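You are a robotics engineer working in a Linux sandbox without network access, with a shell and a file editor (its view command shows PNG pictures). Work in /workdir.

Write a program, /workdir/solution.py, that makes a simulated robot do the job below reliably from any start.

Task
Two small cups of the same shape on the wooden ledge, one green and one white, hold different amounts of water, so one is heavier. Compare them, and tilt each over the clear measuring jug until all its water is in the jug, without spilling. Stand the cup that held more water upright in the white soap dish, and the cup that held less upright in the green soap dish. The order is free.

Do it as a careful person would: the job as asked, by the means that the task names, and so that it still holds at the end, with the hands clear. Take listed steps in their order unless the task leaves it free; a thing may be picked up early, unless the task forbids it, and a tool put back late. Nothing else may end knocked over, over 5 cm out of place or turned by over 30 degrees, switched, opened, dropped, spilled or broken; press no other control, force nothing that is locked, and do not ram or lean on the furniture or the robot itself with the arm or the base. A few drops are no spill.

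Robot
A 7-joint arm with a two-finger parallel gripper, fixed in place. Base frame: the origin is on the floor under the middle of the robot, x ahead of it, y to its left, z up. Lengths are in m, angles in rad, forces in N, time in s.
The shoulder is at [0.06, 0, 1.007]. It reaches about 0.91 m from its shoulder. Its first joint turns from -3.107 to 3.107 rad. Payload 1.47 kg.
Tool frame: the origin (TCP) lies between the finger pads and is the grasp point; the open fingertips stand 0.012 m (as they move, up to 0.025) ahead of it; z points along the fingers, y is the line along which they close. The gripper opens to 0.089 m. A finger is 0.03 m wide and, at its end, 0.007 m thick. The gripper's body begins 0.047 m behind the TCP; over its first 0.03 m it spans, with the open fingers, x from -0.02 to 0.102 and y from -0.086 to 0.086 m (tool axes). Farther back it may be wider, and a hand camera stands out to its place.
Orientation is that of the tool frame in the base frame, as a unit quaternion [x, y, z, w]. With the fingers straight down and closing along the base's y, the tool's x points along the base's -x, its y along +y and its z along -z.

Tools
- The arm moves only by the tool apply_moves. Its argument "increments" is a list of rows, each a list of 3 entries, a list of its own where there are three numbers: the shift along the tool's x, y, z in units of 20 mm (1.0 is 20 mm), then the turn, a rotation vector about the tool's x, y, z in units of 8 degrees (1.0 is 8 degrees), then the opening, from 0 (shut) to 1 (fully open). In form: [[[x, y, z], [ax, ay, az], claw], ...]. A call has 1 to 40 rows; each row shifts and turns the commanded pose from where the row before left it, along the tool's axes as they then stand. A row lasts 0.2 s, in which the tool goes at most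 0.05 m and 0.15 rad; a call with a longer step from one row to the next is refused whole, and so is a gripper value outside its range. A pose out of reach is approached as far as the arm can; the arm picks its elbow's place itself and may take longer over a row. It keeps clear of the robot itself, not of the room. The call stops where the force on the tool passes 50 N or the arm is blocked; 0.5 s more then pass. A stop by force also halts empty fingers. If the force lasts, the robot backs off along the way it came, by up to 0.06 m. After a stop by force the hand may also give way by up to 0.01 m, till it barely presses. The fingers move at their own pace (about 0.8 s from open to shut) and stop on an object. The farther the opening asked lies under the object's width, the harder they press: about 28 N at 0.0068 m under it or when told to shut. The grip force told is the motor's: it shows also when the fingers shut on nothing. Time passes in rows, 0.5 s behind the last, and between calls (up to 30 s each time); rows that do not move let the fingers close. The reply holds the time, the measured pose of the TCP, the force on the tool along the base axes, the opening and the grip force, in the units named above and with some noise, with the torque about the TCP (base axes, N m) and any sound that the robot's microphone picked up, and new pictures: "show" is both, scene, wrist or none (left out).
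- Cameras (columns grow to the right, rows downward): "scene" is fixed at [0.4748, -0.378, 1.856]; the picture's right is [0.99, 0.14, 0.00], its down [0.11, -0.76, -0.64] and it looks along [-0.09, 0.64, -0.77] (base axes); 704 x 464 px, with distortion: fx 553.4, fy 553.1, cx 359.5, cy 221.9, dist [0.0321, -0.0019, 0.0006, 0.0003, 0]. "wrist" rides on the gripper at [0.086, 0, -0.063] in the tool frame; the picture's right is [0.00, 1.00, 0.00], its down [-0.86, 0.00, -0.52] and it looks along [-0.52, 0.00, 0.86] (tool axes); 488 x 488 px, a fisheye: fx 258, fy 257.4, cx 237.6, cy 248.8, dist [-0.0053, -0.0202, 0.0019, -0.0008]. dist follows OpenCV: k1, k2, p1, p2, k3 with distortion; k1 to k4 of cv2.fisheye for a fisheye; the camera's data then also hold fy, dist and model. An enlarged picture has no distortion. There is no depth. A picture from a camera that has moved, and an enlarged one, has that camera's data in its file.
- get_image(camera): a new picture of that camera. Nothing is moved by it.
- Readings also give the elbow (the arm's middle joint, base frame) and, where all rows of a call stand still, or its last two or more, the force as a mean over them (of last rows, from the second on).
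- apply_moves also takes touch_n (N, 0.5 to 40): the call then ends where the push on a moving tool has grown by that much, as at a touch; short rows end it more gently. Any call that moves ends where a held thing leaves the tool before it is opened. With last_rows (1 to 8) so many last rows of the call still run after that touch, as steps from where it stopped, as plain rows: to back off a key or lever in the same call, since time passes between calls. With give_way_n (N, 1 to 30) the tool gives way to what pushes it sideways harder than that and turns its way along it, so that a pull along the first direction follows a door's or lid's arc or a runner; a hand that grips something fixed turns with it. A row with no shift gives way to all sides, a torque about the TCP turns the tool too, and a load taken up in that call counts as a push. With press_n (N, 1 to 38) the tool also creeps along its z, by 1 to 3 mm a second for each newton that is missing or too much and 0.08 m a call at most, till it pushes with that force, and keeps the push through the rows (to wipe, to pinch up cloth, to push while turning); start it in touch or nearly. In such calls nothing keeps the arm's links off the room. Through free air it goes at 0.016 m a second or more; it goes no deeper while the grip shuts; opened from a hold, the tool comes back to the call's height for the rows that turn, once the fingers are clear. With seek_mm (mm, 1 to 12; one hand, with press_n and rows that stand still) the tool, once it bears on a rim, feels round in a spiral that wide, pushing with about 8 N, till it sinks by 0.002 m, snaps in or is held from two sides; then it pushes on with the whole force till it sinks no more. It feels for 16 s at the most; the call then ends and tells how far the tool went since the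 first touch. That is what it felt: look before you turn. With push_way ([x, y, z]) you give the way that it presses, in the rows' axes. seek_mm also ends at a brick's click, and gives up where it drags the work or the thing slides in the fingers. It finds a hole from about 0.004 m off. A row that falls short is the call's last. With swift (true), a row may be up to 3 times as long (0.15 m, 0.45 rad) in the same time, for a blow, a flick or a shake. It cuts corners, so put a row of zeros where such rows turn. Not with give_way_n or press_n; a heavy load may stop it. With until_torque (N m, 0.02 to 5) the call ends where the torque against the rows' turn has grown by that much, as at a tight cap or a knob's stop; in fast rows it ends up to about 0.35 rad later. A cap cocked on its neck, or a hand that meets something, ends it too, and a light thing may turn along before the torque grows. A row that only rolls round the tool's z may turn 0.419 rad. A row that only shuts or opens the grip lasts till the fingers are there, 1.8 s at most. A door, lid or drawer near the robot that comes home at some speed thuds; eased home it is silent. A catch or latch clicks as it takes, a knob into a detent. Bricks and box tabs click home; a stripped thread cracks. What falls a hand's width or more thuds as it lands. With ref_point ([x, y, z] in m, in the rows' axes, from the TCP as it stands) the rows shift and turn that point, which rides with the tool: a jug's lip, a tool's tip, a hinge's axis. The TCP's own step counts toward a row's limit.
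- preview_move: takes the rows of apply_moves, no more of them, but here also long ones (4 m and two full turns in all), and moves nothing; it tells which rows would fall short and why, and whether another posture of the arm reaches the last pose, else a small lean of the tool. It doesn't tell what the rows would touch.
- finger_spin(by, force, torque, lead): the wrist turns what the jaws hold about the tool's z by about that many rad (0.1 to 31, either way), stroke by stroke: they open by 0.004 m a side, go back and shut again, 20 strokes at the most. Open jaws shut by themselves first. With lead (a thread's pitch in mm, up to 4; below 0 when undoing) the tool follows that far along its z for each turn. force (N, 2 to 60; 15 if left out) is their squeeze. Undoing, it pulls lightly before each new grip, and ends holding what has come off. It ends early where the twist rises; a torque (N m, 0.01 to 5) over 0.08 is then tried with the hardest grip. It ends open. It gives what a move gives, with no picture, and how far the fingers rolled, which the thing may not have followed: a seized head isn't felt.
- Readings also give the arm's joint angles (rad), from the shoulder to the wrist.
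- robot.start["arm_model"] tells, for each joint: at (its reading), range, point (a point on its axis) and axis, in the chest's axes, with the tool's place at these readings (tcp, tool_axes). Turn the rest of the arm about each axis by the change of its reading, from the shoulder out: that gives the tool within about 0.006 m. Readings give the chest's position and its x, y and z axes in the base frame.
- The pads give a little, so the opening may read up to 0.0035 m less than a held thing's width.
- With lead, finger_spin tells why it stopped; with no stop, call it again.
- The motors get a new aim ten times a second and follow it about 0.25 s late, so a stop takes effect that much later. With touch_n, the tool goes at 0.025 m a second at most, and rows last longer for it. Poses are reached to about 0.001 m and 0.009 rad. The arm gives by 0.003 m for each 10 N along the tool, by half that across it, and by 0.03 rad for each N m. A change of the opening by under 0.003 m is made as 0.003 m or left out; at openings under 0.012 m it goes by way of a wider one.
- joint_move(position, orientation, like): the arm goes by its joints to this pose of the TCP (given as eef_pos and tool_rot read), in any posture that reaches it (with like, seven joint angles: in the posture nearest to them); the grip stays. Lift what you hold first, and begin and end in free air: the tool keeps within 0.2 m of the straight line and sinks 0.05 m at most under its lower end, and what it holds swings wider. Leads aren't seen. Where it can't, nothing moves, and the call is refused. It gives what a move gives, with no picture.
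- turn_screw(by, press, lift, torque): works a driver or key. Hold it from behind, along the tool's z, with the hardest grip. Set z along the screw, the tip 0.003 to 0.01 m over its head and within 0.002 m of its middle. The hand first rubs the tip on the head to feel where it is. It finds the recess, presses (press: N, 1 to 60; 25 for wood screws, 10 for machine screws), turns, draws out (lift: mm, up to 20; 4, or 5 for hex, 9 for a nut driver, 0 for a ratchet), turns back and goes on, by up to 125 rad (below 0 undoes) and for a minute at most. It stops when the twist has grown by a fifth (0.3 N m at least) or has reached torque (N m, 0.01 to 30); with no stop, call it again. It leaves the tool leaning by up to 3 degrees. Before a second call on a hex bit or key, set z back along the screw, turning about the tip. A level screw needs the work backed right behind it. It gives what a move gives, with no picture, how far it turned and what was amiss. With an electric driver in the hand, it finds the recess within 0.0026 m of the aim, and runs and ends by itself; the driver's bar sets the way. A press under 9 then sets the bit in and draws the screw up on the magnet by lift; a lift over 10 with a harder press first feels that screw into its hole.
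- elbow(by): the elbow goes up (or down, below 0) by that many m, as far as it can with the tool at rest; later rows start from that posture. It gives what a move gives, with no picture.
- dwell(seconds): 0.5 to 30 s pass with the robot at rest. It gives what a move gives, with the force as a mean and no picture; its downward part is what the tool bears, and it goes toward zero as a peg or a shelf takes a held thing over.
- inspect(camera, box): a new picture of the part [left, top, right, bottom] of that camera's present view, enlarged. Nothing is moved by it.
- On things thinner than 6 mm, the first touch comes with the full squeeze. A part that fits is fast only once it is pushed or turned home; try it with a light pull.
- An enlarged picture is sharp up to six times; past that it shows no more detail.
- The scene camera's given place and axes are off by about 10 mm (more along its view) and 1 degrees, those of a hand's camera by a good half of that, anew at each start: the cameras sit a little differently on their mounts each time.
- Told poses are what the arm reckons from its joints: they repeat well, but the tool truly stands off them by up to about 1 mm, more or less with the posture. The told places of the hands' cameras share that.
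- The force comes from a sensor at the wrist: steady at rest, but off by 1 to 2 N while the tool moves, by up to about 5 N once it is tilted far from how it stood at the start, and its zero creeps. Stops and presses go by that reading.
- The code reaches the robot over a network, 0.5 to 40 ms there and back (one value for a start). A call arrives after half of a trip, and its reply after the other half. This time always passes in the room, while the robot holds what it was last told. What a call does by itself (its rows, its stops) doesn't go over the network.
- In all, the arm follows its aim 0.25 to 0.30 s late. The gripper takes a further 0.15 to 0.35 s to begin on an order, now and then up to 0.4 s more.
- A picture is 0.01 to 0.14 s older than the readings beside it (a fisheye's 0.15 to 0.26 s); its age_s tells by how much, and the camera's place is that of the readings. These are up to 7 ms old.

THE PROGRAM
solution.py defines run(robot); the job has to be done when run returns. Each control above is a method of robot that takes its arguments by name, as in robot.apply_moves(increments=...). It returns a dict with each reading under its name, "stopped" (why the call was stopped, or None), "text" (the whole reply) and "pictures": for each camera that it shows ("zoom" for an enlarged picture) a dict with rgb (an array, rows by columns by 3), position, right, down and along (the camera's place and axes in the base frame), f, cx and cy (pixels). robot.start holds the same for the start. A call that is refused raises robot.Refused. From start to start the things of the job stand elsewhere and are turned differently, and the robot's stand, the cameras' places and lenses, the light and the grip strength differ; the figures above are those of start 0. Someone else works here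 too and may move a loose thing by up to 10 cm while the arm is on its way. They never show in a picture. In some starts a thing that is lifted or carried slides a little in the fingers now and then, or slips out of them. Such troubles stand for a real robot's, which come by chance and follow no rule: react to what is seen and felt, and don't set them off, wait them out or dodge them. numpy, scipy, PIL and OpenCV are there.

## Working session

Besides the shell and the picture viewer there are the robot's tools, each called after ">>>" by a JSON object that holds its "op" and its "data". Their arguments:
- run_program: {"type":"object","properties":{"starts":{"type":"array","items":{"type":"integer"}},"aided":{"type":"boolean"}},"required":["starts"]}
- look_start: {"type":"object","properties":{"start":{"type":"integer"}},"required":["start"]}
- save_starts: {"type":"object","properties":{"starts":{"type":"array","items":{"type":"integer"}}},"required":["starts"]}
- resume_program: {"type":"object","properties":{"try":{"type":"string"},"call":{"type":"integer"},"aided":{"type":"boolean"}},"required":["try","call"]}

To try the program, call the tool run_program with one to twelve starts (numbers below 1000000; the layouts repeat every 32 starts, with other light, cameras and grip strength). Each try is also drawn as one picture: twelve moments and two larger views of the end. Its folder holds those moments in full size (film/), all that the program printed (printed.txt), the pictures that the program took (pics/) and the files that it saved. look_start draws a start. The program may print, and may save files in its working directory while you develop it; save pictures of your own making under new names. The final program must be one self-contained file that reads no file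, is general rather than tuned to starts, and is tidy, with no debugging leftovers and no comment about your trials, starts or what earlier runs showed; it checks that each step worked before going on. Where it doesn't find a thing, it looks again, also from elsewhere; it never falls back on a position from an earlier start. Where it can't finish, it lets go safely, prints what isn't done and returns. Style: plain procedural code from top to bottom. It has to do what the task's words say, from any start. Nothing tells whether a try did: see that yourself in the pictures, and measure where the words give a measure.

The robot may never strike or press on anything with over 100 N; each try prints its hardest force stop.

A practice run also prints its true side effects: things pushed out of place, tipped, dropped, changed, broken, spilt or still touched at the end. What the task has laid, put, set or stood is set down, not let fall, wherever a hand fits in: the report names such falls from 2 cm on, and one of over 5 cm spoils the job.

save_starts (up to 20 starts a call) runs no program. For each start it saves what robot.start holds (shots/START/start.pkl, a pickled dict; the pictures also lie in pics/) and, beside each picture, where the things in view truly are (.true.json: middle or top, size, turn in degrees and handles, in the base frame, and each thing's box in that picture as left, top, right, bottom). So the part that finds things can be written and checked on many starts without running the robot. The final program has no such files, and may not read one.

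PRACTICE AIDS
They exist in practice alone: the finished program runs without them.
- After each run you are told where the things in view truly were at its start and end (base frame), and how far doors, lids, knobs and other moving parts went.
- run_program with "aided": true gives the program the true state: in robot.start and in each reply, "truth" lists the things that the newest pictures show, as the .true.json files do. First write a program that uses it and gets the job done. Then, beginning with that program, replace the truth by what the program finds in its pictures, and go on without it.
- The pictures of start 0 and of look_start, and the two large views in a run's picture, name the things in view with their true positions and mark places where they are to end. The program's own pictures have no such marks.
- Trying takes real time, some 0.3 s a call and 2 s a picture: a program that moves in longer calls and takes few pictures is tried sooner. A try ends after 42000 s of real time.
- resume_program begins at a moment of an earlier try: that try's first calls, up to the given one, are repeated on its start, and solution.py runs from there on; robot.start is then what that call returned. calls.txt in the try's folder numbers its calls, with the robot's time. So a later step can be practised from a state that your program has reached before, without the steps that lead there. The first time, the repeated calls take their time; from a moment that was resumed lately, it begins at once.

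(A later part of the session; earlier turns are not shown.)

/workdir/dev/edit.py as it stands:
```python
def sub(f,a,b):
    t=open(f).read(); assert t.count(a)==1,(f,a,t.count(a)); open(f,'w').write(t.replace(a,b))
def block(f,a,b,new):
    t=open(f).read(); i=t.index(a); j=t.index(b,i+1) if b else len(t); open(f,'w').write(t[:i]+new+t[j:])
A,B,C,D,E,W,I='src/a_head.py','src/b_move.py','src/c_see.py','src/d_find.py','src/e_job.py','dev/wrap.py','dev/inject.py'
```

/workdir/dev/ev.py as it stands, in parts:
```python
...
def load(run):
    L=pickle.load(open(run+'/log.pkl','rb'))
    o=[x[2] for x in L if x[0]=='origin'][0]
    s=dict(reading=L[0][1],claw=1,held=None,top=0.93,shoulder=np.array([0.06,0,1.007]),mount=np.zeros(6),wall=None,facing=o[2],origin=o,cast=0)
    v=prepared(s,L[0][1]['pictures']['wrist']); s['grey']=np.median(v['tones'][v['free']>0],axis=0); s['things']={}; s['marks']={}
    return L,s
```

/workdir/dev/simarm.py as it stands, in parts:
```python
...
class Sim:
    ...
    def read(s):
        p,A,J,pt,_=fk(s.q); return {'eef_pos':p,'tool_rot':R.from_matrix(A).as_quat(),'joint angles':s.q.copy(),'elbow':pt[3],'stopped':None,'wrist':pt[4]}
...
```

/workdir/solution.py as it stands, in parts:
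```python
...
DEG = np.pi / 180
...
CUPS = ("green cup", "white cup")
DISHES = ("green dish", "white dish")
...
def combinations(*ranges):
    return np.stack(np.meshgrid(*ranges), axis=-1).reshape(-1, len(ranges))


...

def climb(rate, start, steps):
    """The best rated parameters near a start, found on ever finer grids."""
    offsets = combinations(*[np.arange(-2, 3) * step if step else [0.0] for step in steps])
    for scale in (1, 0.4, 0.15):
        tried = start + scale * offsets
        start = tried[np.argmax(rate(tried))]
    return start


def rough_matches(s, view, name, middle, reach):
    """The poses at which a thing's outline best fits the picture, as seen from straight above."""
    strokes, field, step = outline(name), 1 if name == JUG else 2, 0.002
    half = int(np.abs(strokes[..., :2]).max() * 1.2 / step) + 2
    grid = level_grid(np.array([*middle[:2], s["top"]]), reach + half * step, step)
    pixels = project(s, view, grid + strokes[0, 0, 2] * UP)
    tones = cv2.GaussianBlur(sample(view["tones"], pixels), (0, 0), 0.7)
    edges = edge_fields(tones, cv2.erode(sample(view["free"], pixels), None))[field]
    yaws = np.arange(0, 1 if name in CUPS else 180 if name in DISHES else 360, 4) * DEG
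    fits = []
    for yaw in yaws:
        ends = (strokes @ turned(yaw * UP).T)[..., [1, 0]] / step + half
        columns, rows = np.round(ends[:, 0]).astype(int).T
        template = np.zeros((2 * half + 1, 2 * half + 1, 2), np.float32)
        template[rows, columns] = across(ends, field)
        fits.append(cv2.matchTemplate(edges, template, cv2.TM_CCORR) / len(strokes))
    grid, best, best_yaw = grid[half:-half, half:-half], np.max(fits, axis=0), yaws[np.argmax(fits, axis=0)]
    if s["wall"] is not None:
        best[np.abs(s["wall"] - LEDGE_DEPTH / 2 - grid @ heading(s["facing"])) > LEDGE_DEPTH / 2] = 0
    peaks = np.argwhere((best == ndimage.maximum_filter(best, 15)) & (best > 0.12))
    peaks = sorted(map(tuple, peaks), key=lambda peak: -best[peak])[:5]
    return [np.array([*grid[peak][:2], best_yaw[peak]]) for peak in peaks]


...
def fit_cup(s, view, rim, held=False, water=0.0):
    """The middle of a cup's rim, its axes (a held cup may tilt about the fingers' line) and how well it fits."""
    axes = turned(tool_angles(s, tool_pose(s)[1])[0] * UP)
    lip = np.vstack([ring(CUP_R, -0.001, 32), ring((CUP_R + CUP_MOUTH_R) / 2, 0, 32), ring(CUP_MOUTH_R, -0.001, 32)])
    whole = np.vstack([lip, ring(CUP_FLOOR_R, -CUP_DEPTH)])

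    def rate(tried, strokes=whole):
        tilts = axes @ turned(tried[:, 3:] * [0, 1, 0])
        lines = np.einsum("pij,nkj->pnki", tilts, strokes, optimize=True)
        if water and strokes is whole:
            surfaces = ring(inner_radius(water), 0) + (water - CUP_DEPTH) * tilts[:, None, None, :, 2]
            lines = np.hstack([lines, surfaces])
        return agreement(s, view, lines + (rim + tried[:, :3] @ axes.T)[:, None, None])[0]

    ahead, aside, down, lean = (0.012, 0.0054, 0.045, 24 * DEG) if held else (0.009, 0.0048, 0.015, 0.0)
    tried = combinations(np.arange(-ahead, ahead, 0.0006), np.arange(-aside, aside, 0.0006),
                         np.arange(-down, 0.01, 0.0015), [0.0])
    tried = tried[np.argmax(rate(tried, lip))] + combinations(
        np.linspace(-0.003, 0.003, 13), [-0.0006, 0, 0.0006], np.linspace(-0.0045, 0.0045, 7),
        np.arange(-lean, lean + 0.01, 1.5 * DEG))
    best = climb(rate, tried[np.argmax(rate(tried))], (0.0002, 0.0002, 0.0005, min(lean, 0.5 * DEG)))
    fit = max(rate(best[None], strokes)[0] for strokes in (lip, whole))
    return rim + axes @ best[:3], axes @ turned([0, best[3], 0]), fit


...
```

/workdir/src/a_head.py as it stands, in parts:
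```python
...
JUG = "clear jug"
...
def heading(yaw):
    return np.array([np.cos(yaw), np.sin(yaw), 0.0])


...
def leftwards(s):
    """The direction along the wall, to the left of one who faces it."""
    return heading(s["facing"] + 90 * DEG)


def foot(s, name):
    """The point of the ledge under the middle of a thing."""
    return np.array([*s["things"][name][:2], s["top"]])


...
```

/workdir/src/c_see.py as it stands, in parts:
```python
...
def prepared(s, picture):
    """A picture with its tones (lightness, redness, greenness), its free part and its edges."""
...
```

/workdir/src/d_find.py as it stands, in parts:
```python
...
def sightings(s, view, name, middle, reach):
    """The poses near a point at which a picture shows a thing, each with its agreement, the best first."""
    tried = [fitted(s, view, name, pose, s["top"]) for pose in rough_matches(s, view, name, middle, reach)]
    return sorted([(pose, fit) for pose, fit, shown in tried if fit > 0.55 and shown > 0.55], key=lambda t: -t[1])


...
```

>>> {"op": "resume_program", "data": {"try": "040_start26", "call": 132}}

```text
start 26: the program ran to its end; ended at 369 s after 39 calls; force stops 0; side effects: none; picture: runs/043_start26/film.png
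truly, at the start (base frame, m): candle cup middle [0.61, 0.153, 0.956], turned -131.0 degrees; measuring jug middle [0.492, 0.232, 1.002], turned -140.0 degrees; soap dish middle [0.626, 0.036, 0.941], turned -129.0 degrees; candle cup middle [0.39, 0.399, 0.956], turned -31.0 degrees; soap dish middle [0.304, 0.328, 0.941], turned 150.0 degrees
truly, at the end (base frame, m): candle cup middle [0.627, 0.041, 0.96], turned 142.0 degrees; measuring jug middle [0.492, 0.232, 1.002], turned -139.0 degrees; soap dish middle [0.626, 0.036, 0.941], turned -129.0 degrees; candle cup middle [0.305, 0.327, 0.96], turned -12.0 degrees; soap dish middle [0.304, 0.328, 0.941], turned 150.0 degrees; beige face flannel middle [0.759, -0.044, 0.933], its own corners [[0.887, -0.052, 0.933], [0.771, 0.081, 0.933], [0.636, -0.035, 0.933], [0.753, -0.168, 0.933]], 100% lying open
pose [0.552 0.121 0.993] [40.179 40.179] 0.927161839198856 (array([ 0.018,  0.002, -0.016]), np.float64(0.7370233165311941))
True
   < fit_cup ({},[0.553 0.119 1.017],True,0) ([0.555 0.12  1.025],,0.7308) 
 < check_grip (green cup) ({},0) held [ 25.8   2.2 -19.8] 38.1
   < fit_cup ({},[0.555 0.12  1.025],True,0) ([0.554 0.12  1.025],,0.7431) 
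 < check_grip (green cup) ({},-0.001) held [ 25.7   2.2 -19.9] 38.1
   SHORT 310.9 [ 0.2 -0.6 20.7] stopped in row 10: the force on the tool changed by as much as was asked; the commanded po 0.0528 [-1.4, 0.7, 0.7] 
   < set_claw (0.8) None [0.0716, 0.1, [-1.0, 0.7, 0.6]]
 < set_down  True 
       < fit_cup ({},[0.548 0.116 0.98 ]) ([0.549 0.116 0.98 ],,0.68) 
     < set_claw (0.5) None [0.0592, 24.0, [-1.1, 0.6, 0.8]]
       < fit_cup ({},[0.549 0.115 1.022],True,-0.0005) ([0.551 0.114 1.021],,0.6814) 
     < check_grip (green cup) ({},-0.0005) held [ 4.   2.  -4.3] 45.4
   < pick_up  True 
       < fit_cup ({},[0.627 0.037 1.026],True,-0.0005) ([0.627 0.037 1.026],,0.6617) 
     < check_grip (green cup) ({},-0.0005) held [ 4.3  2.  -4.6] 45.4
       SHORT 357.1 [ 0.   3.5 11.3] stopped in row 14: the force on the tool changed by as much as was asked; the commanded po 0.0592 [-0.8, 0.3, 0.9] 
       < set_claw (0.8) None [0.0712, 0.1, [-1.0, 0.2, 0.5]]
     < set_down  True
```

```bash
cd /workdir && cp -r src src_v43 && cat src/*.py > solution.py && awk '{ if (length($0)>m) m=length($0) } END {print m, NR}' solution.py; ls runs | sed 's/.*start//' | sort -nu | tail -5 | tr '\n' ' '
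```

```text
118 1046
229 231 233 235 239 
```

>>> {"op": "run_program", "data": {"starts": [276,277,278,279,280,281,282,283,284,285,286,287]}}

```text
start 276: the program ran to its end; ended at 466 s after 221 calls; force stops 0; side effects: none; picture: runs/044_start276/film.png
truly, at the start (base frame, m): candle cup middle [0.619, 0.213, 0.956], turned -17.0 degrees; measuring jug middle [0.492, 0.3, 1.002], turned 135.0 degrees; soap dish middle [0.648, 0.079, 0.941], turned 126.0 degrees; candle cup middle [0.43, 0.44, 0.956], turned 86.0 degrees; soap dish middle [0.32, 0.495, 0.941], turned 128.0 degrees
truly, at the end (base frame, m): candle cup middle [0.648, 0.08, 0.96], turned -62.0 degrees; measuring jug middle [0.498, 0.305, 1.002], turned 136.0 degrees; soap dish middle [0.648, 0.079, 0.941], turned 126.0 degrees; candle cup middle [0.319, 0.495, 0.96], turned 140.0 degrees; soap dish middle [0.32, 0.495, 0.941], turned 128.0 degrees; toilet roll middle [0.162, 0.555, 1.172], turned -25.0 degrees; toilet roll middle [0.165, 0.582, 1.075], turned 25.0 degrees; air freshener can middle [0.254, 0.629, 1.075], turned 105.0 degrees; toilet roll middle [0.152, 0.588, 0.978], turned -15.0 degrees; tall pillar candle middle [0.172, 0.702, 1.025], turned 45.0 degrees
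green cup: 26 mm of water, white cup: 12 mm of water
The green cup is emptied into the jug and stands in the white dish.
The white cup is emptied into the jug and stands in the green dish.

start 277: the program ran to its end; ended at 381 s after 174 calls; force stops 0; side effects: none; picture: runs/044_start277/film.png
truly, at the start (base frame, m): candle cup middle [0.609, 0.201, 0.956], turned -116.0 degrees; measuring jug middle [0.463, 0.278, 1.002], turned 147.0 degrees; soap dish middle [0.668, 0.109, 0.941], turned 45.0 degrees; candle cup middle [0.364, 0.385, 0.956], turned 45.0 degrees; soap dish middle [0.33, 0.49, 0.941], turned -117.0 degrees
truly, at the end (base frame, m): candle cup middle [0.666, 0.111, 0.96], turned 168.0 degrees; measuring jug middle [0.463, 0.278, 1.002], turned 147.0 degrees; soap dish middle [0.668, 0.109, 0.941], turned 45.0 degrees; candle cup middle [0.33, 0.489, 0.96], turned 124.0 degrees; soap dish middle [0.33, 0.49, 0.941], turned -117.0 degrees; toilet roll middle [0.151, 0.566, 1.172], turned -25.0 degrees; air freshener can middle [0.243, 0.639, 1.075], turned 105.0 degrees; toilet roll middle [0.154, 0.593, 1.075], turned 25.0 degrees; toilet roll middle [0.142, 0.598, 0.978], turned -15.0 degrees; tall pillar candle middle [0.161, 0.713, 1.025], turned 45.0 degrees
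green cup: 25 mm of water, white cup: 16 mm of water
The green cup is emptied into the jug and stands in the white dish.
The white cup is emptied into the jug and stands in the green dish.

start 278: the program did not end by itself; ended at 204 s after 87 calls; force stops 0; side effects: candle cup is still touched; picture: runs/044_start278/film.png
truly, at the start (base frame, m): candle cup middle [0.511, 0.244, 0.956], turned -145.0 degrees; measuring jug middle [0.416, 0.324, 1.002], turned 50.0 degrees; soap dish middle [0.608, 0.099, 0.941], turned 45.0 degrees; candle cup middle [0.265, 0.37, 0.956], turned 27.0 degrees; soap dish middle [0.223, 0.51, 0.941], turned -150.0 degrees
truly, at the end (base frame, m): candle cup middle [0.511, 0.244, 0.956], turned -145.0 degrees; measuring jug middle [0.416, 0.324, 1.002], turned 50.0 degrees; soap dish middle [0.608, 0.099, 0.941], turned 45.0 degrees; candle cup middle [0.223, 0.509, 1.003], turned 72.0 degrees; soap dish middle [0.223, 0.51, 0.941], turned -150.0 degrees; air freshener can middle [0.183, 0.629, 1.075], turned 105.0 degrees; toilet roll middle [0.094, 0.582, 1.075], turned 25.0 degrees; toilet roll middle [0.081, 0.588, 0.978], turned -15.0 degrees; toilet roll middle [0.091, 0.555, 1.172], turned -25.0 degrees; tall pillar candle middle [0.101, 0.702, 1.025], turned 45.0 degrees
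green cup: 28 mm of water, white cup: 12 mm of water

start 279: the program ran to its end; ended at 370 s after 175 calls; force stops 0; side effects: none; picture: runs/044_start279/film.png
truly, at the start (base frame, m): candle cup middle [0.635, 0.102, 0.956], turned -133.0 degrees; measuring jug middle [0.51, 0.195, 1.002], turned 96.0 degrees; soap dish middle [0.672, 0.021, 0.941], turned 45.0 degrees; candle cup middle [0.368, 0.297, 0.956], turned 45.0 degrees; soap dish middle [0.322, 0.397, 0.941], turned 135.0 degrees; toilet roll middle [0.155, 0.477, 1.172], turned -25.0 degrees
truly, at the end (base frame, m): candle cup middle [0.672, 0.021, 0.96], turned 137.0 degrees; measuring jug middle [0.51, 0.195, 1.002], turned 96.0 degrees; soap dish middle [0.672, 0.021, 0.941], turned 45.0 degrees; candle cup middle [0.321, 0.396, 0.96], turned 20.0 degrees; soap dish middle [0.322, 0.397, 0.941], turned 135.0 degrees; toilet roll middle [0.155, 0.477, 1.172], turned -25.0 degrees; toilet roll middle [0.158, 0.504, 1.075], turned 25.0 degrees; air freshener can middle [0.247, 0.551, 1.075], turned 105.0 degrees; toilet roll middle [0.145, 0.51, 0.978], turned -15.0 degrees; tall pillar candle middle [0.165, 0.624, 1.025], turned 45.0 degrees
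green cup: 25 mm of water, white cup: 15 mm of water
The green cup is emptied into the jug and stands in the white dish.
The white cup is emptied into the jug and stands in the green dish.

start 280: the program ran to its end; ended at 385 s after 174 calls; force stops 0; side effects: none; picture: runs/044_start280/film.png
truly, at the start (base frame, m): candle cup middle [0.666, 0.204, 0.956], turned -175.0 degrees; measuring jug middle [0.519, 0.273, 1.002], turned 135.0 degrees; soap dish middle [0.653, 0.039, 0.941], turned 138.0 degrees; candle cup middle [0.436, 0.383, 0.956], turned 148.0 degrees; soap dish middle [0.341, 0.488, 0.941], turned 97.0 degrees; toilet roll middle [0.189, 0.528, 1.172], turned -25.0 degrees; toilet roll middle [0.192, 0.555, 1.075], turned 25.0 degrees; white hand towel middle [-0.022, 0.65, 1.317], its own corners [[-0.066, 0.597, 1.156], [-0.047, 0.605, 0.986], [-0.074, 0.728, 1.305], [-0.016, 0.65, 1.695]], 10% lying open; air freshener can middle [0.281, 0.602, 1.075], turned 105.0 degrees; toilet roll middle [0.179, 0.561, 0.978], turned -15.0 degrees
truly, at the end (base frame, m): candle cup middle [0.653, 0.04, 0.96], turned 106.0 degrees; measuring jug middle [0.519, 0.273, 1.002], turned 135.0 degrees; soap dish middle [0.653, 0.039, 0.941], turned 138.0 degrees; candle cup middle [0.34, 0.487, 0.96], turned -105.0 degrees; soap dish middle [0.341, 0.488, 0.941], turned 97.0 degrees; toilet roll middle [0.189, 0.528, 1.172], turned -25.0 degrees; air freshener can middle [0.281, 0.602, 1.075], turned 105.0 degrees; toilet roll middle [0.192, 0.555, 1.075], turned 25.0 degrees; toilet roll middle [0.179, 0.561, 0.978], turned -15.0 degrees; tall pillar candle middle [0.199, 0.675, 1.025], turned 45.0 degrees
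green cup: 24 mm of water, white cup: 15 mm of water
The green cup is emptied into the jug and stands in the white dish.
The white cup is emptied into the jug and stands in the green dish.

start 281: the program ran to its end; ended at 383 s after 173 calls; force stops 0; side effects: none; picture: runs/044_start281/film.png
truly, at the start (base frame, m): candle cup middle [0.65, 0.216, 0.956], turned 61.0 degrees; measuring jug middle [0.501, 0.311, 1.002], turned 70.0 degrees; soap dish middle [0.702, 0.128, 0.941], turned -145.0 degrees; candle cup middle [0.375, 0.375, 0.956], turned 45.0 degrees; soap dish middle [0.322, 0.496, 0.941], turned 18.0 degrees
truly, at the end (base frame, m): candle cup middle [0.7, 0.128, 0.96], turned 39.0 degrees; measuring jug middle [0.501, 0.311, 1.002], turned 70.0 degrees; soap dish middle [0.702, 0.128, 0.941], turned -145.0 degrees; candle cup middle [0.321, 0.495, 0.96], turned 89.0 degrees; soap dish middle [0.322, 0.496, 0.941], turned 18.0 degrees; toilet roll middle [0.162, 0.555, 1.172], turned -25.0 degrees; air freshener can middle [0.254, 0.629, 1.075], turned 105.0 degrees; toilet roll middle [0.165, 0.582, 1.075], turned 25.0 degrees; toilet roll middle [0.152, 0.588, 0.978], turned -15.0 degrees; tall pillar candle middle [0.172, 0.702, 1.025], turned 45.0 degrees
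green cup: 27 mm of water, white cup: 16 mm of water
The green cup is emptied into the jug and stands in the white dish.
The white cup is emptied into the jug and stands in the green dish.

start 282: the program ran to its end; ended at 396 s after 186 calls; force stops 0; side effects: none; picture: runs/044_start282/film.png
truly, at the start (base frame, m): candle cup middle [0.61, 0.153, 0.956], turned -131.0 degrees; measuring jug middle [0.492, 0.232, 1.002], turned -140.0 degrees; soap dish middle [0.626, 0.036, 0.941], turned -129.0 degrees; candle cup middle [0.39, 0.399, 0.956], turned -31.0 degrees; soap dish middle [0.304, 0.328, 0.941], turned 150.0 degrees
truly, at the end (base frame, m): candle cup middle [0.626, 0.038, 0.96], turned 133.0 degrees; measuring jug middle [0.492, 0.232, 1.002], turned -140.0 degrees; soap dish middle [0.626, 0.036, 0.941], turned -129.0 degrees; candle cup middle [0.304, 0.328, 0.96], turned -47.0 degrees; soap dish middle [0.304, 0.328, 0.941], turned 150.0 degrees; toilet roll middle [0.127, 0.52, 1.172], turned -25.0 degrees; toilet roll middle [0.13, 0.547, 1.075], turned 25.0 degrees; air freshener can middle [0.219, 0.593, 1.075], turned 105.0 degrees; toilet roll middle [0.117, 0.552, 0.978], turned -15.0 degrees
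green cup: 28 mm of water, white cup: 16 mm of water
The green cup is emptied into the jug and stands in the white dish.
The white cup is emptied into the jug and stands in the green dish.

start 283: the program ran to its end; ended at 378 s after 182 calls; force stops 0; side effects: none; picture: runs/044_start283/film.png
truly, at the start (base frame, m): candle cup middle [0.497, 0.176, 0.956], turned 94.0 degrees; measuring jug middle [0.421, 0.3, 1.002], turned 135.0 degrees; soap dish middle [0.571, 0.078, 0.941], turned 55.0 degrees; candle cup middle [0.32, 0.421, 0.956], turned -54.0 degrees; soap dish middle [0.224, 0.497, 0.941], turned 1.0 degrees; toilet roll middle [0.091, 0.555, 1.172], turned -25.0 degrees; toilet roll middle [0.094, 0.582, 1.075], turned 25.0 degrees; air freshener can middle [0.183, 0.629, 1.075], turned 105.0 degrees
truly, at the end (base frame, m): candle cup middle [0.573, 0.081, 0.96], turned 32.0 degrees; measuring jug middle [0.421, 0.3, 1.002], turned 135.0 degrees; soap dish middle [0.571, 0.078, 0.941], turned 55.0 degrees; candle cup middle [0.224, 0.496, 0.96], turned 25.0 degrees; soap dish middle [0.224, 0.497, 0.941], turned 1.0 degrees; toilet roll middle [0.091, 0.555, 1.172], turned -25.0 degrees; toilet roll middle [0.094, 0.582, 1.075], turned 25.0 degrees; air freshener can middle [0.183, 0.629, 1.075], turned 105.0 degrees; toilet roll middle [0.081, 0.588, 0.978], turned -15.0 degrees; tall pillar candle middle [0.101, 0.702, 1.025], turned 45.0 degrees
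green cup: 30 mm of water, white cup: 16 mm of water
The green cup is emptied into the jug and stands in the white dish.
The white cup is emptied into the jug and stands in the green dish.

start 284: the program ran to its end; ended at 414 s after 197 calls; force stops 0; side effects: none; picture: runs/044_start284/film.png
truly, at the start (base frame, m): candle cup middle [0.57, 0.123, 0.956], turned -173.0 degrees; measuring jug middle [0.448, 0.203, 1.002], turned 135.0 degrees; soap dish middle [0.601, -0.033, 0.941], turned 122.0 degrees; candle cup middle [0.344, 0.294, 0.956], turned 126.0 degrees; soap dish middle [0.284, 0.399, 0.941], turned 1.0 degrees; toilet roll middle [0.118, 0.457, 1.172], turned -25.0 degrees; toilet roll middle [0.121, 0.484, 1.075], turned 25.0 degrees; air freshener can middle [0.21, 0.531, 1.075], turned 105.0 degrees; toilet roll middle [0.108, 0.49, 0.978], turned -15.0 degrees
truly, at the end (base frame, m): candle cup middle [0.608, -0.032, 0.96], turned 108.0 degrees; measuring jug middle [0.448, 0.203, 1.002], turned 135.0 degrees; soap dish middle [0.603, -0.031, 0.941], turned 122.0 degrees; candle cup middle [0.284, 0.4, 0.96], turned -163.0 degrees; soap dish middle [0.284, 0.399, 0.941], turned 1.0 degrees; toilet roll middle [0.118, 0.457, 1.172], turned -25.0 degrees; air freshener can middle [0.21, 0.531, 1.075], turned 105.0 degrees; toilet roll middle [0.121, 0.484, 1.075], turned 25.0 degrees; toilet roll middle [0.108, 0.49, 0.978], turned -15.0 degrees; tall pillar candle middle [0.128, 0.605, 1.025], turned 45.0 degrees
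green cup: 24 mm of water, white cup: 12 mm of water
The green cup is no longer in the fingers.
The green cup is emptied into the jug and stands in the white dish.
The white cup is emptied into the jug and stands in the green dish.

start 285: the program ran to its end; ended at 372 s after 165 calls; force stops 0; side effects: none; picture: runs/044_start285/film.png
truly, at the start (base frame, m): candle cup middle [0.577, -0.358, 0.956], turned 160.0 degrees; measuring jug middle [0.478, -0.226, 1.002], turned 10.0 degrees; soap dish middle [0.459, -0.402, 0.941], turned -23.0 degrees; candle cup middle [0.565, -0.099, 0.956], turned 174.0 degrees; soap dish middle [0.557, 0.059, 0.941], turned 112.0 degrees
truly, at the end (base frame, m): candle cup middle [0.459, -0.402, 0.96], turned 147.0 degrees; measuring jug middle [0.478, -0.226, 1.002], turned 10.0 degrees; soap dish middle [0.459, -0.402, 0.941], turned -23.0 degrees; candle cup middle [0.556, 0.059, 0.96], turned -180.0 degrees; soap dish middle [0.557, 0.059, 0.941], turned 112.0 degrees; toilet roll middle [0.457, 0.228, 1.172], turned -70.0 degrees; air freshener can middle [0.574, 0.215, 1.075], turned 60.0 degrees; toilet roll middle [0.478, 0.245, 1.075], turned -20.0 degrees; toilet roll middle [0.473, 0.258, 0.978], turned -60.0 degrees; tall pillar candle middle [0.568, 0.325, 1.025], turned 0.0 degrees
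green cup: 25 mm of water, white cup: 16 mm of water
The green cup is emptied into the jug and stands in the white dish.
The white cup is emptied into the jug and stands in the green dish.

start 286: the program ran to its end; ended at 458 s after 214 calls; force stops 0; side effects: jug was pushed out of place; picture: runs/044_start286/film.png
truly, at the start (base frame, m): candle cup middle [0.48, 0.098, 0.956], turned -137.0 degrees; measuring jug middle [0.416, 0.201, 1.002], turned 43.0 degrees; soap dish middle [0.578, 0.029, 0.941], turned 28.0 degrees; candle cup middle [0.298, 0.356, 0.956], turned 176.0 degrees; soap dish middle [0.22, 0.453, 0.941], turned 54.0 degrees; toilet roll middle [0.082, 0.494, 1.172], turned -25.0 degrees; toilet roll middle [0.085, 0.52, 1.075], turned 25.0 degrees; air freshener can middle [0.174, 0.567, 1.075], turned 105.0 degrees
truly, at the end (base frame, m): candle cup middle [0.578, 0.028, 0.96], turned -156.0 degrees; measuring jug middle [0.384, 0.249, 1.002], turned 38.0 degrees; soap dish middle [0.578, 0.029, 0.941], turned 28.0 degrees; candle cup middle [0.221, 0.454, 0.96], turned -118.0 degrees; soap dish middle [0.22, 0.453, 0.941], turned 54.0 degrees; toilet roll middle [0.082, 0.494, 1.172], turned -25.0 degrees; air freshener can middle [0.174, 0.567, 1.075], turned 105.0 degrees; toilet roll middle [0.085, 0.52, 1.075], turned 25.0 degrees; toilet roll middle [0.072, 0.526, 0.978], turned -15.0 degrees; tall pillar candle middle [0.092, 0.641, 1.025], turned 45.0 degrees
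green cup: 24 mm of water, white cup: 16 mm of water
The green cup is emptied into the jug and stands in the white dish.
The white cup is emptied into the jug and stands in the green dish.

start 287: the program ran to its end; ended at 427 s after 201 calls; force stops 0; side effects: none; picture: runs/044_start287/film.png
truly, at the start (base frame, m): candle cup middle [0.566, 0.175, 0.956], turned 132.0 degrees; measuring jug middle [0.463, 0.257, 1.002], turned 63.0 degrees; soap dish middle [0.662, 0.095, 0.941], turned -127.0 degrees; candle cup middle [0.374, 0.383, 0.956], turned -139.0 degrees; soap dish middle [0.206, 0.448, 0.941], turned 43.0 degrees; toilet roll middle [0.127, 0.52, 1.172], turned -25.0 degrees
truly, at the end (base frame, m): candle cup middle [0.66, 0.094, 0.96], turned -52.0 degrees; measuring jug middle [0.463, 0.257, 1.002], turned 63.0 degrees; soap dish middle [0.659, 0.101, 0.941], turned -129.0 degrees; candle cup middle [0.207, 0.447, 0.96], turned -5.0 degrees; soap dish middle [0.206, 0.448, 0.941], turned 43.0 degrees; toilet roll middle [0.127, 0.52, 1.172], turned -25.0 degrees; toilet roll middle [0.129, 0.547, 1.075], turned 25.0 degrees; air freshener can middle [0.218, 0.593, 1.075], turned 105.0 degrees; toilet roll middle [0.117, 0.552, 0.978], turned -15.0 degrees; tall pillar candle middle [0.136, 0.667, 1.025], turned 45.0 degrees
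green cup: 24 mm of water, white cup: 15 mm of water
The green cup is no longer in the fingers.
The green cup is emptied into the jug and stands in the white dish.
The white cup is emptied into the jug and stands in the green dish.
```

View /workdir/runs/044_start286/film.png

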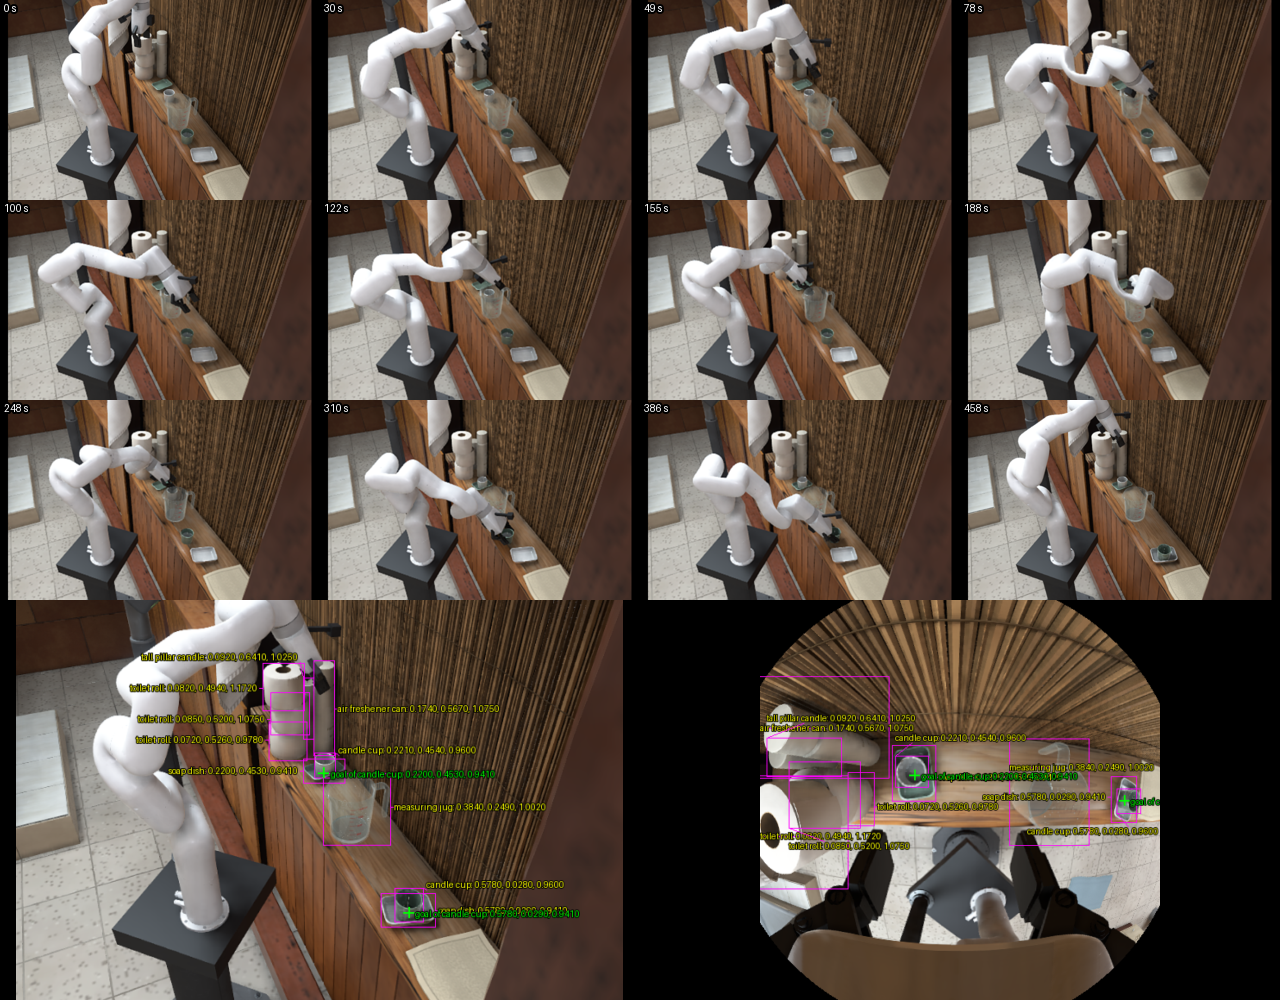

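```bash
cd /workdir && cat > /tmp/e.py <<'EOF'
exec(open('dev/edit.py').read())
sub(C,'''def climb(rate, start, steps):''','''def best_of(rate, tried):
    """The best rated of many sets of parameters; they are rated in batches, to save memory."""
    rates = [rate(tried[first:first + 500]) for first in range(0, len(tried), 500)]
    return tried[np.argmax(np.concatenate(rates))]


def climb(rate, start, steps):''')
sub(C,'''        tried = start + scale * offsets
        start = tried[np.argmax(rate(tried))]
''','''        start = best_of(rate, start + scale * offsets)
''')
sub(D,'tried = tried[np.argmax(rate(tried, lip))] + combinations(','tried = best_of(lambda batch: rate(batch, lip), tried) + combinations(')
sub(D,'climb(rate, tried[np.argmax(rate(tried))],','climb(rate, best_of(rate, tried),')
sub(C,'''    yaws = np.arange(0, 1 if name in CUPS else 180 if name in DISHES else 360, 4) * DEG
    fits = []
    for yaw in yaws:
''','''    grid, best, best_yaw = grid[half:-half, half:-half], 0.0, 0.0
    for yaw in np.arange(0, 1 if name in CUPS else 180 if name in DISHES else 360, 4) * DEG:
''')
sub(C,'''        fits.append(cv2.matchTemplate(edges, template, cv2.TM_CCORR) / len(strokes))
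    grid, best, best_yaw = grid[half:-half, half:-half], np.max(fits, axis=0), yaws[np.argmax(fits, axis=0)]
''','''        fits = cv2.matchTemplate(edges, template, cv2.TM_CCORR) / len(strokes)
        best, best_yaw = np.maximum(best, fits), np.where(fits > best, yaw, best_yaw)
''')
EOF
sed -i "s/^for n in ('green cup','green dish'): peak(n,lambda:sightings(s,v,n,v\['position'\],0.6))/for n in ('green cup','green dish'): print(peak(n,lambda:sightings(s,v,n,v['position'],0.6)))/" /tmp/mem.py; python3 /tmp/mem.py | grep array; python3 /tmp/e.py; python3 /tmp/mem.py; cat src/*.py dev/wrap.py > solution.py
```

```text
(array([0.38870823, 0.39489924, 1.174225  ]), np.float64(0.6748464729682472))
[(array([0.61128, 0.15402, 0.     ]), np.float64(0.8311463448467439))]
[(array([0.3047    , 0.32772   , 2.61101256]), np.float64(0.8008838890511581))]
prep 24 MB 0.0 s
fit held 23 MB 1.1 s
(array([0.38870823, 0.39489924, 1.174225  ]), np.float64(0.6748464729682472))
fit 11 MB 0.2 s
green cup 52 MB 0.1 s
[(array([0.61128, 0.15402, 0.     ]), np.float64(0.8311463448467439))]
green dish 58 MB 1.2 s
[(array([0.3047    , 0.32772   , 2.61101256]), np.float64(0.8008838890511581))]
jug 9 MB 0.4 s
tall 66 MB 0.2 s
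wall 8 MB 0.6 s
7.620608
```

>>> {"op": "run_program", "data": {"starts": [286]}}

```text
start 286: the program ran to its end; ended at 420 s after 196 calls; force stops 0; side effects: none; picture: runs/045_start286/film.png
truly, at the start (base frame, m): candle cup middle [0.48, 0.098, 0.956], turned -137.0 degrees; measuring jug middle [0.416, 0.201, 1.002], turned 43.0 degrees; soap dish middle [0.578, 0.029, 0.941], turned 28.0 degrees; candle cup middle [0.298, 0.356, 0.956], turned 176.0 degrees; soap dish middle [0.22, 0.453, 0.941], turned 54.0 degrees; toilet roll middle [0.082, 0.494, 1.172], turned -25.0 degrees; toilet roll middle [0.085, 0.52, 1.075], turned 25.0 degrees; air freshener can middle [0.174, 0.567, 1.075], turned 105.0 degrees
truly, at the end (base frame, m): candle cup middle [0.576, 0.031, 0.96], turned 116.0 degrees; measuring jug middle [0.416, 0.201, 1.002], turned 43.0 degrees; soap dish middle [0.578, 0.029, 0.941], turned 28.0 degrees; candle cup middle [0.219, 0.453, 0.96], turned -121.0 degrees; soap dish middle [0.22, 0.453, 0.941], turned 54.0 degrees; toilet roll middle [0.082, 0.494, 1.172], turned -25.0 degrees; toilet roll middle [0.085, 0.52, 1.075], turned 25.0 degrees; air freshener can middle [0.174, 0.567, 1.075], turned 105.0 degrees; toilet roll middle [0.072, 0.526, 0.978], turned -15.0 degrees; tall pillar candle middle [0.092, 0.641, 1.025], turned 45.0 degrees
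green cup: 24 mm of water, white cup: 16 mm of water
The green cup is emptied into the jug and stands in the white dish.
The white cup is emptied into the jug and stands in the green dish.
```

```bash
cd /workdir && grep -n "SHORT\|slide_jug\|jug_gone ({}) True\|clear jug\|> hover" runs/045_start286/out.txt | cut -c1-150; sed -n 5,40p runs/045_start286/out.txt | grep freest | cut -c1-130
```

```text
2:   < find (clear jug) True (clear jug)[0.406 0.193 0.74 ]
4: > hover_over (green cup) t 58.1
16: > hover_over (white cup) t 72.2
43:     < still_there ({},clear jug) True ([0.405 0.193 0.75 ],0.6914,0.5713315)
139:     SHORT 169.6 [ 0.4  0.4 14. ] stopped in row 12: the force on the tool changed by as much as was asked; the commanded po 0.054 [0.1, 0.1, 0.7]
148:     > hover_over (white cup) t 182.0
158:       < find (clear jug) True (clear jug)[0.407 0.193 0.74 ]
184:       SHORT 245.5 [ 0.7  0.6 11.3] stopped in row 13: the force on the tool changed by as much as was asked; the commanded po 0.0557 [0.4, 0.7, 0
195:     > hover_over (green cup) t 257.1
220:     < still_there ({},clear jug) True ([0.406 0.193 0.75 ],0.6889,0.5401346)
330:     SHORT 347.4 [ 0.3 -0.9 11.3] stopped in row 13: the force on the tool changed by as much as was asked; the commanded po 0.0557 [0.5, 0.9, 0.2
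338:     > hover_over (green cup) t 358.2
363:       SHORT 394.5 [ 0.1 -0.4 11.4] stopped in row 13: the force on the tool changed by as much as was asked; the commanded po 0.0557 [0.4, 1.5, -
   < freest_yaw ([0.22  0.455 0.977],0.7854,0.86,green cup) (1.573,0.02531) yaw 45 room 0.0253
   < freest_yaw ([0.578 0.031 0.977],0.7854,0.86,green cup) (0.00172,0.06026) yaw -45 room 0.0603
   < freest_yaw ([0.482 0.1   0.977],0.7854,0.86,green cup) (1.747,0.02386) yaw 55 room 0.0239
   < freest_yaw ([0.482 0.1   0.963],0.7854,0.86,green cup) (1.747,0.02345) yaw 55 room 0.0234
   < freest_yaw ([0.221 0.455 0.977],0.7854,0.86,white cup) (1.398,0.0272) yaw 35 room 0.0272
   < freest_yaw ([0.578 0.03  0.977],0.7854,0.86,white cup) (0.00172,0.02198) yaw -45 room 0.0220
   < freest_yaw ([0.3   0.358 0.977],0.7854,0.86,white cup) (0.8744,0.0433) yaw 5 room 0.0433
   < freest_yaw ([0.3   0.358 0.963],0.7854,0.86,white cup) (1.049,0.02817) yaw 15 room 0.0282
     < freest_pour (white cup) ([2.358 0.    0.   ],0.008088) way 90 room 0.0081
```

```bash
cd /workdir && cat runs/044_start286/pics/000_wrist.json | tr -d ' \n' | cut -c1-400; echo; cat > /tmp/j.py <<'EOF'
import glob,pickle,json,sys
for f in sorted(glob.glob('src/*.py')): exec(open(f).read())
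np.set_printoptions(precision=3,suppress=True)
L=pickle.load(open('runs/045_start286/log.pkl','rb')); s=[st for k,st,_ in L if 'hover_over' in k][0]; del L
j0=foot(s,JUG); left=leftwards(s); ah=heading(s['facing'])
free_part=lambda s,v:(np.hypot(*(np.indices(v['rgb'].shape[:2])-np.array([v['cy'],v['cx']])[:,None,None]))<v['f']).astype(np.float32)
print({n:(round((foot(s,n)-j0)@left*1000),round((foot(s,n)-j0)@ah*1000)) for n in s['things']})
for f in sorted(glob.glob('runs/044_start286/pics/*_wrist.png')):
    p=json.load(open(f[:-3]+'json')); p={k:(np.array(v) if isinstance(v,list) else v) for k,v in p.items()}; p['rgb']=cv2.imread(f)[...,::-1]
    if p['position'][2]<1.2: continue
    r=sightings(s,prepared(s,p),JUG,j0,0.13)
    print(f[-13:-10],'cam %.0f %.2f'%((p['position']-j0)@left*1000,p['position'][2]),['%.0f %.0f %.0f %.2f'%((q[:2]-j0[:2])@left[:2]*1000,(q[:2]-j0[:2])@ah[:2]*1000,q[2]/DEG,fit) for q,fit in r[:1]],end=' | ')
EOF
python3 /tmp/j.py
```

```text
{"position":[0.1135,0.2501,1.39],"right":[-0.0022,1.0,0.0042],"down":[0.855,-0.0002,0.5186],"along":[0.5186,0.0048,-0.855],"f":258.0,"cx":237.6,"cy":248.8,"fy":257.4,"dist":[-0.0053,-0.0202,0.0019,-0.0008],"model":"fisheye","age_s":0.23}

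{'green cup': (-119, -12), 'white cup': (192, 42), 'green dish': (316, 55), 'white dish': (-236, 7), 'clear jug': (0, 0)}
000 cam 247 1.39 [] | 003 cam 217 1.42 [] | 006 cam 41 1.42 ['0 1 43 0.60'] | 009 cam 38 1.37 ['-0 0 42 0.56'] | 013 cam 203 1.39 [] | 020 cam -129 1.39 [] | 024 cam 38 1.37 ['0 0 42 0.58'] | 027 cam 0 1.38 ['-0 1 42 0.73'] | 033 cam -106 1.26 [] | 041 cam -119 1.38 [] | 044 cam -1 1.38 [] | 046 cam -90 1.38 [] | 051 cam 89 1.38 ['87 6 43 0.67'] | 057 cam -133 1.26 [] | 068 cam 86 1.39 ['87 6 44 0.65'] | 071 cam 30 1.26 [] | 081 cam 88 1.39 ['57 12 38 0.76'] | 083 cam 57 1.39 ['57 12 38 0.73'] | 089 cam 184 1.26 [] | 101 cam 184 1.26 [] | 108 cam 58 1.23 [] | 114 cam 53 1.23 [] | 132 cam 206 1.38 ['57 12 38 0.56'] | 133 cam 206 1.38 ['57 12 38 0.57'] | 135 cam 199 1.26 [] | 162 cam 232 1.39 ['58 11 37 0.60'] | 163 cam 231 1.39 ['58 11 37 0.60'] | 171 cam -130 1.26 [] | 182 cam -130 1.26 ['-109 -13 105 0.60'] | 187 cam 55 1.23 [] | 193 cam 53 1.23 [] | 212 cam -125 1.39 [] | 213 cam -125 1.39 [] | 216 cam -129 1.26 [] | 241 cam -171 1.38 [] | 242 cam -171 1.39 [] | 244 cam -169 1.39 [] | 245 cam -169 1.39 [] | 252 cam 231 1.38 ['58 11 37 0.59'] | 253 cam 231 1.38 ['58 12 37 0.59'] | 
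```

```bash
cd /workdir && cat > dev/n1.py <<'EOF'
import glob,re,numpy as np
for d in sorted(glob.glob('runs/*/out.txt')):
    t=open(d).read()
    if '> survey' not in t: continue
    P=[];out=[]
    for l in t.splitlines():
        if '> slide_jug' in l: out.append('SLIDE')
        m=re.search(r'find \(clear jug\) True \(clear jug\)\[(.*)\]',l)
        if m:
            p=np.array(m.group(1).split(),float)[:2]
            if P and np.linalg.norm(p-P[-1])>0.008: out.append('%s|%.0f'%(((p-P[0])*1000).round().astype(int),np.linalg.norm(p-P[0])*1000))
            P.append(p)
    if out: print(d[5:-8],*out)
EOF
python3 dev/n1.py; grep -l "out of place" runs/*/* 2>/dev/null | head
```

```text
017_start39 SLIDE SLIDE [-25  28]|38 SLIDE [-44  55]|70 SLIDE [-12  23]|26
018_start37 SLIDE [-19 -26]|32
019_start41 [57 38]|69
019_start44 SLIDE [30 19]|36
022_start75 [-43  -8]|44
024_start105 SLIDE [-23  26]|35 SLIDE [-47  51]|69 SLIDE [-18  24]|30
024_start111 [ 50 -44]|67 SLIDE [ 28 -17]|33
024_start99 [16 26]|31 SLIDE [-7 53]|53
034_start143 SLIDE [23 -3]|23 SLIDE [ 36 -20]|41
034_start162 [-3 31]|31
038_start202 [31 -1]|31
038_start207 SLIDE [-22  29]|36
039_start226 [ 28 -12]|30
041_start20 SLIDE [ 28 -20]|34 SLIDE [5 6]|8
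```

```bash
cd /workdir && printf 'def run(robot):\n    pass\n' > solution.py; tail -qn1 runs/019_start41/calls.txt runs/024_start99/calls.txt; sed -n 50,72p runs/044_start286/calls.txt | tr '\n' ';'
```

```text
162 367.7 s apply_moves
234 455.3 s apply_moves
50 118.0 s apply_moves;51 118.8 s apply_moves;52 121.5 s apply_moves;53 122.3 s apply_moves;54 126.5 s apply_moves;55 128.1 s apply_moves;56 130.6 s apply_moves;57 132.2 s apply_moves;58 134.7 s apply_moves;59 136.3 s apply_moves;60 138.9 s apply_moves;61 139.6 s apply_moves;62 141.2 s apply_moves;63 141.9 s apply_moves;64 144.5 s apply_moves;65 145.6 s elbow;66 147.5 s apply_moves;67 148.5 s elbow;68 149.3 s apply_moves;69 155.1 s apply_moves;70 155.8 s apply_moves;71 155.9 s inspect;72 157.4 s apply_moves;
```

>>> {"op": "resume_program", "data": {"try": "019_start41", "call": 162}}

```text
refused: try: one of 044_start279, 044_start277, 044_start280, 044_start285, 044_start281, 044_start282, 044_start286, 044_start284, 044_start276, 044_start287, 044_start283, 045_start286
```

>>> {"op": "resume_program", "data": {"try": "024_start99", "call": 234}}

```text
refused: try: one of 044_start279, 044_start277, 044_start280, 044_start285, 044_start281, 044_start282, 044_start286, 044_start284, 044_start276, 044_start287, 044_start283, 045_start286
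```

```bash
cd /workdir && sed -n 24,48p runs/044_start286/calls.txt | sed 's/ s apply_moves//' | tr '\n' ';'
```

```text
24 65.6;25 71.4;26 72.1;27 75.5;28 77.9;29 80.2;30 81.0;31 83.0;32 83.8;33 85.9;34 86.7;35 88.8;36 90.5;37 91.4 s elbow;38 92.2;39 94.8;40 95.9 s elbow;41 97.7;42 99.7;43 100.4;44 107.0;45 108.5;46 108.6 s inspect;47 112.5;48 114.5;
```

>>> {"op": "resume_program", "data": {"try": "044_start286", "call": 32}}

```text
start 286: the program ran to its end; ended at 84 s after 0 calls; force stops 0; side effects: none; picture: runs/046_start286/film.png
truly, at the start (base frame, m): candle cup middle [0.48, 0.098, 0.956], turned -137.0 degrees; measuring jug middle [0.416, 0.201, 1.002], turned 43.0 degrees; soap dish middle [0.578, 0.029, 0.941], turned 28.0 degrees; candle cup middle [0.298, 0.356, 0.956], turned 176.0 degrees; soap dish middle [0.22, 0.453, 0.941], turned 54.0 degrees; toilet roll middle [0.082, 0.494, 1.172], turned -25.0 degrees; toilet roll middle [0.085, 0.52, 1.075], turned 25.0 degrees; air freshener can middle [0.174, 0.567, 1.075], turned 105.0 degrees
truly, at the end (base frame, m): candle cup middle [0.48, 0.098, 0.956], turned -137.0 degrees; measuring jug middle [0.358, 0.267, 1.002], turned 44.0 degrees; soap dish middle [0.578, 0.029, 0.941], turned 28.0 degrees; candle cup middle [0.298, 0.356, 0.956], turned 176.0 degrees; soap dish middle [0.22, 0.453, 0.941], turned 54.0 degrees
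```

```bash
cd /workdir && cat > dev/n2.py <<'EOF'
import glob,re,os,pickle,numpy as np
L={l['k']%32:l for l in pickle.load(open('dev/layouts.pkl','rb'))}; n=0
for d in sorted(glob.glob('runs/*/out.txt')):
    t=open(d).read(); k=int(d.split('start')[1].split('/')[0])%32
    if '> survey' not in t or k not in L: continue
    m=re.findall(r'find \(clear jug\) True \(clear jug\)\[(.*)\]',t)
    if not m: continue
    n+=1; p=np.array(m[0].split(),float)[:2]-L[k]['things']['clear jug'][:2]
    if np.linalg.norm(p)>0.008: print(d,(p*1000).round(),'slide_jug' in t,os.path.exists(d[:-7]+'log.pkl'))
print(n)
EOF
python3 dev/n2.py
```

```text
runs/017_start39/out.txt [ 54. -43.] True False
runs/018_start37/out.txt [28. 61.] True True
85
```

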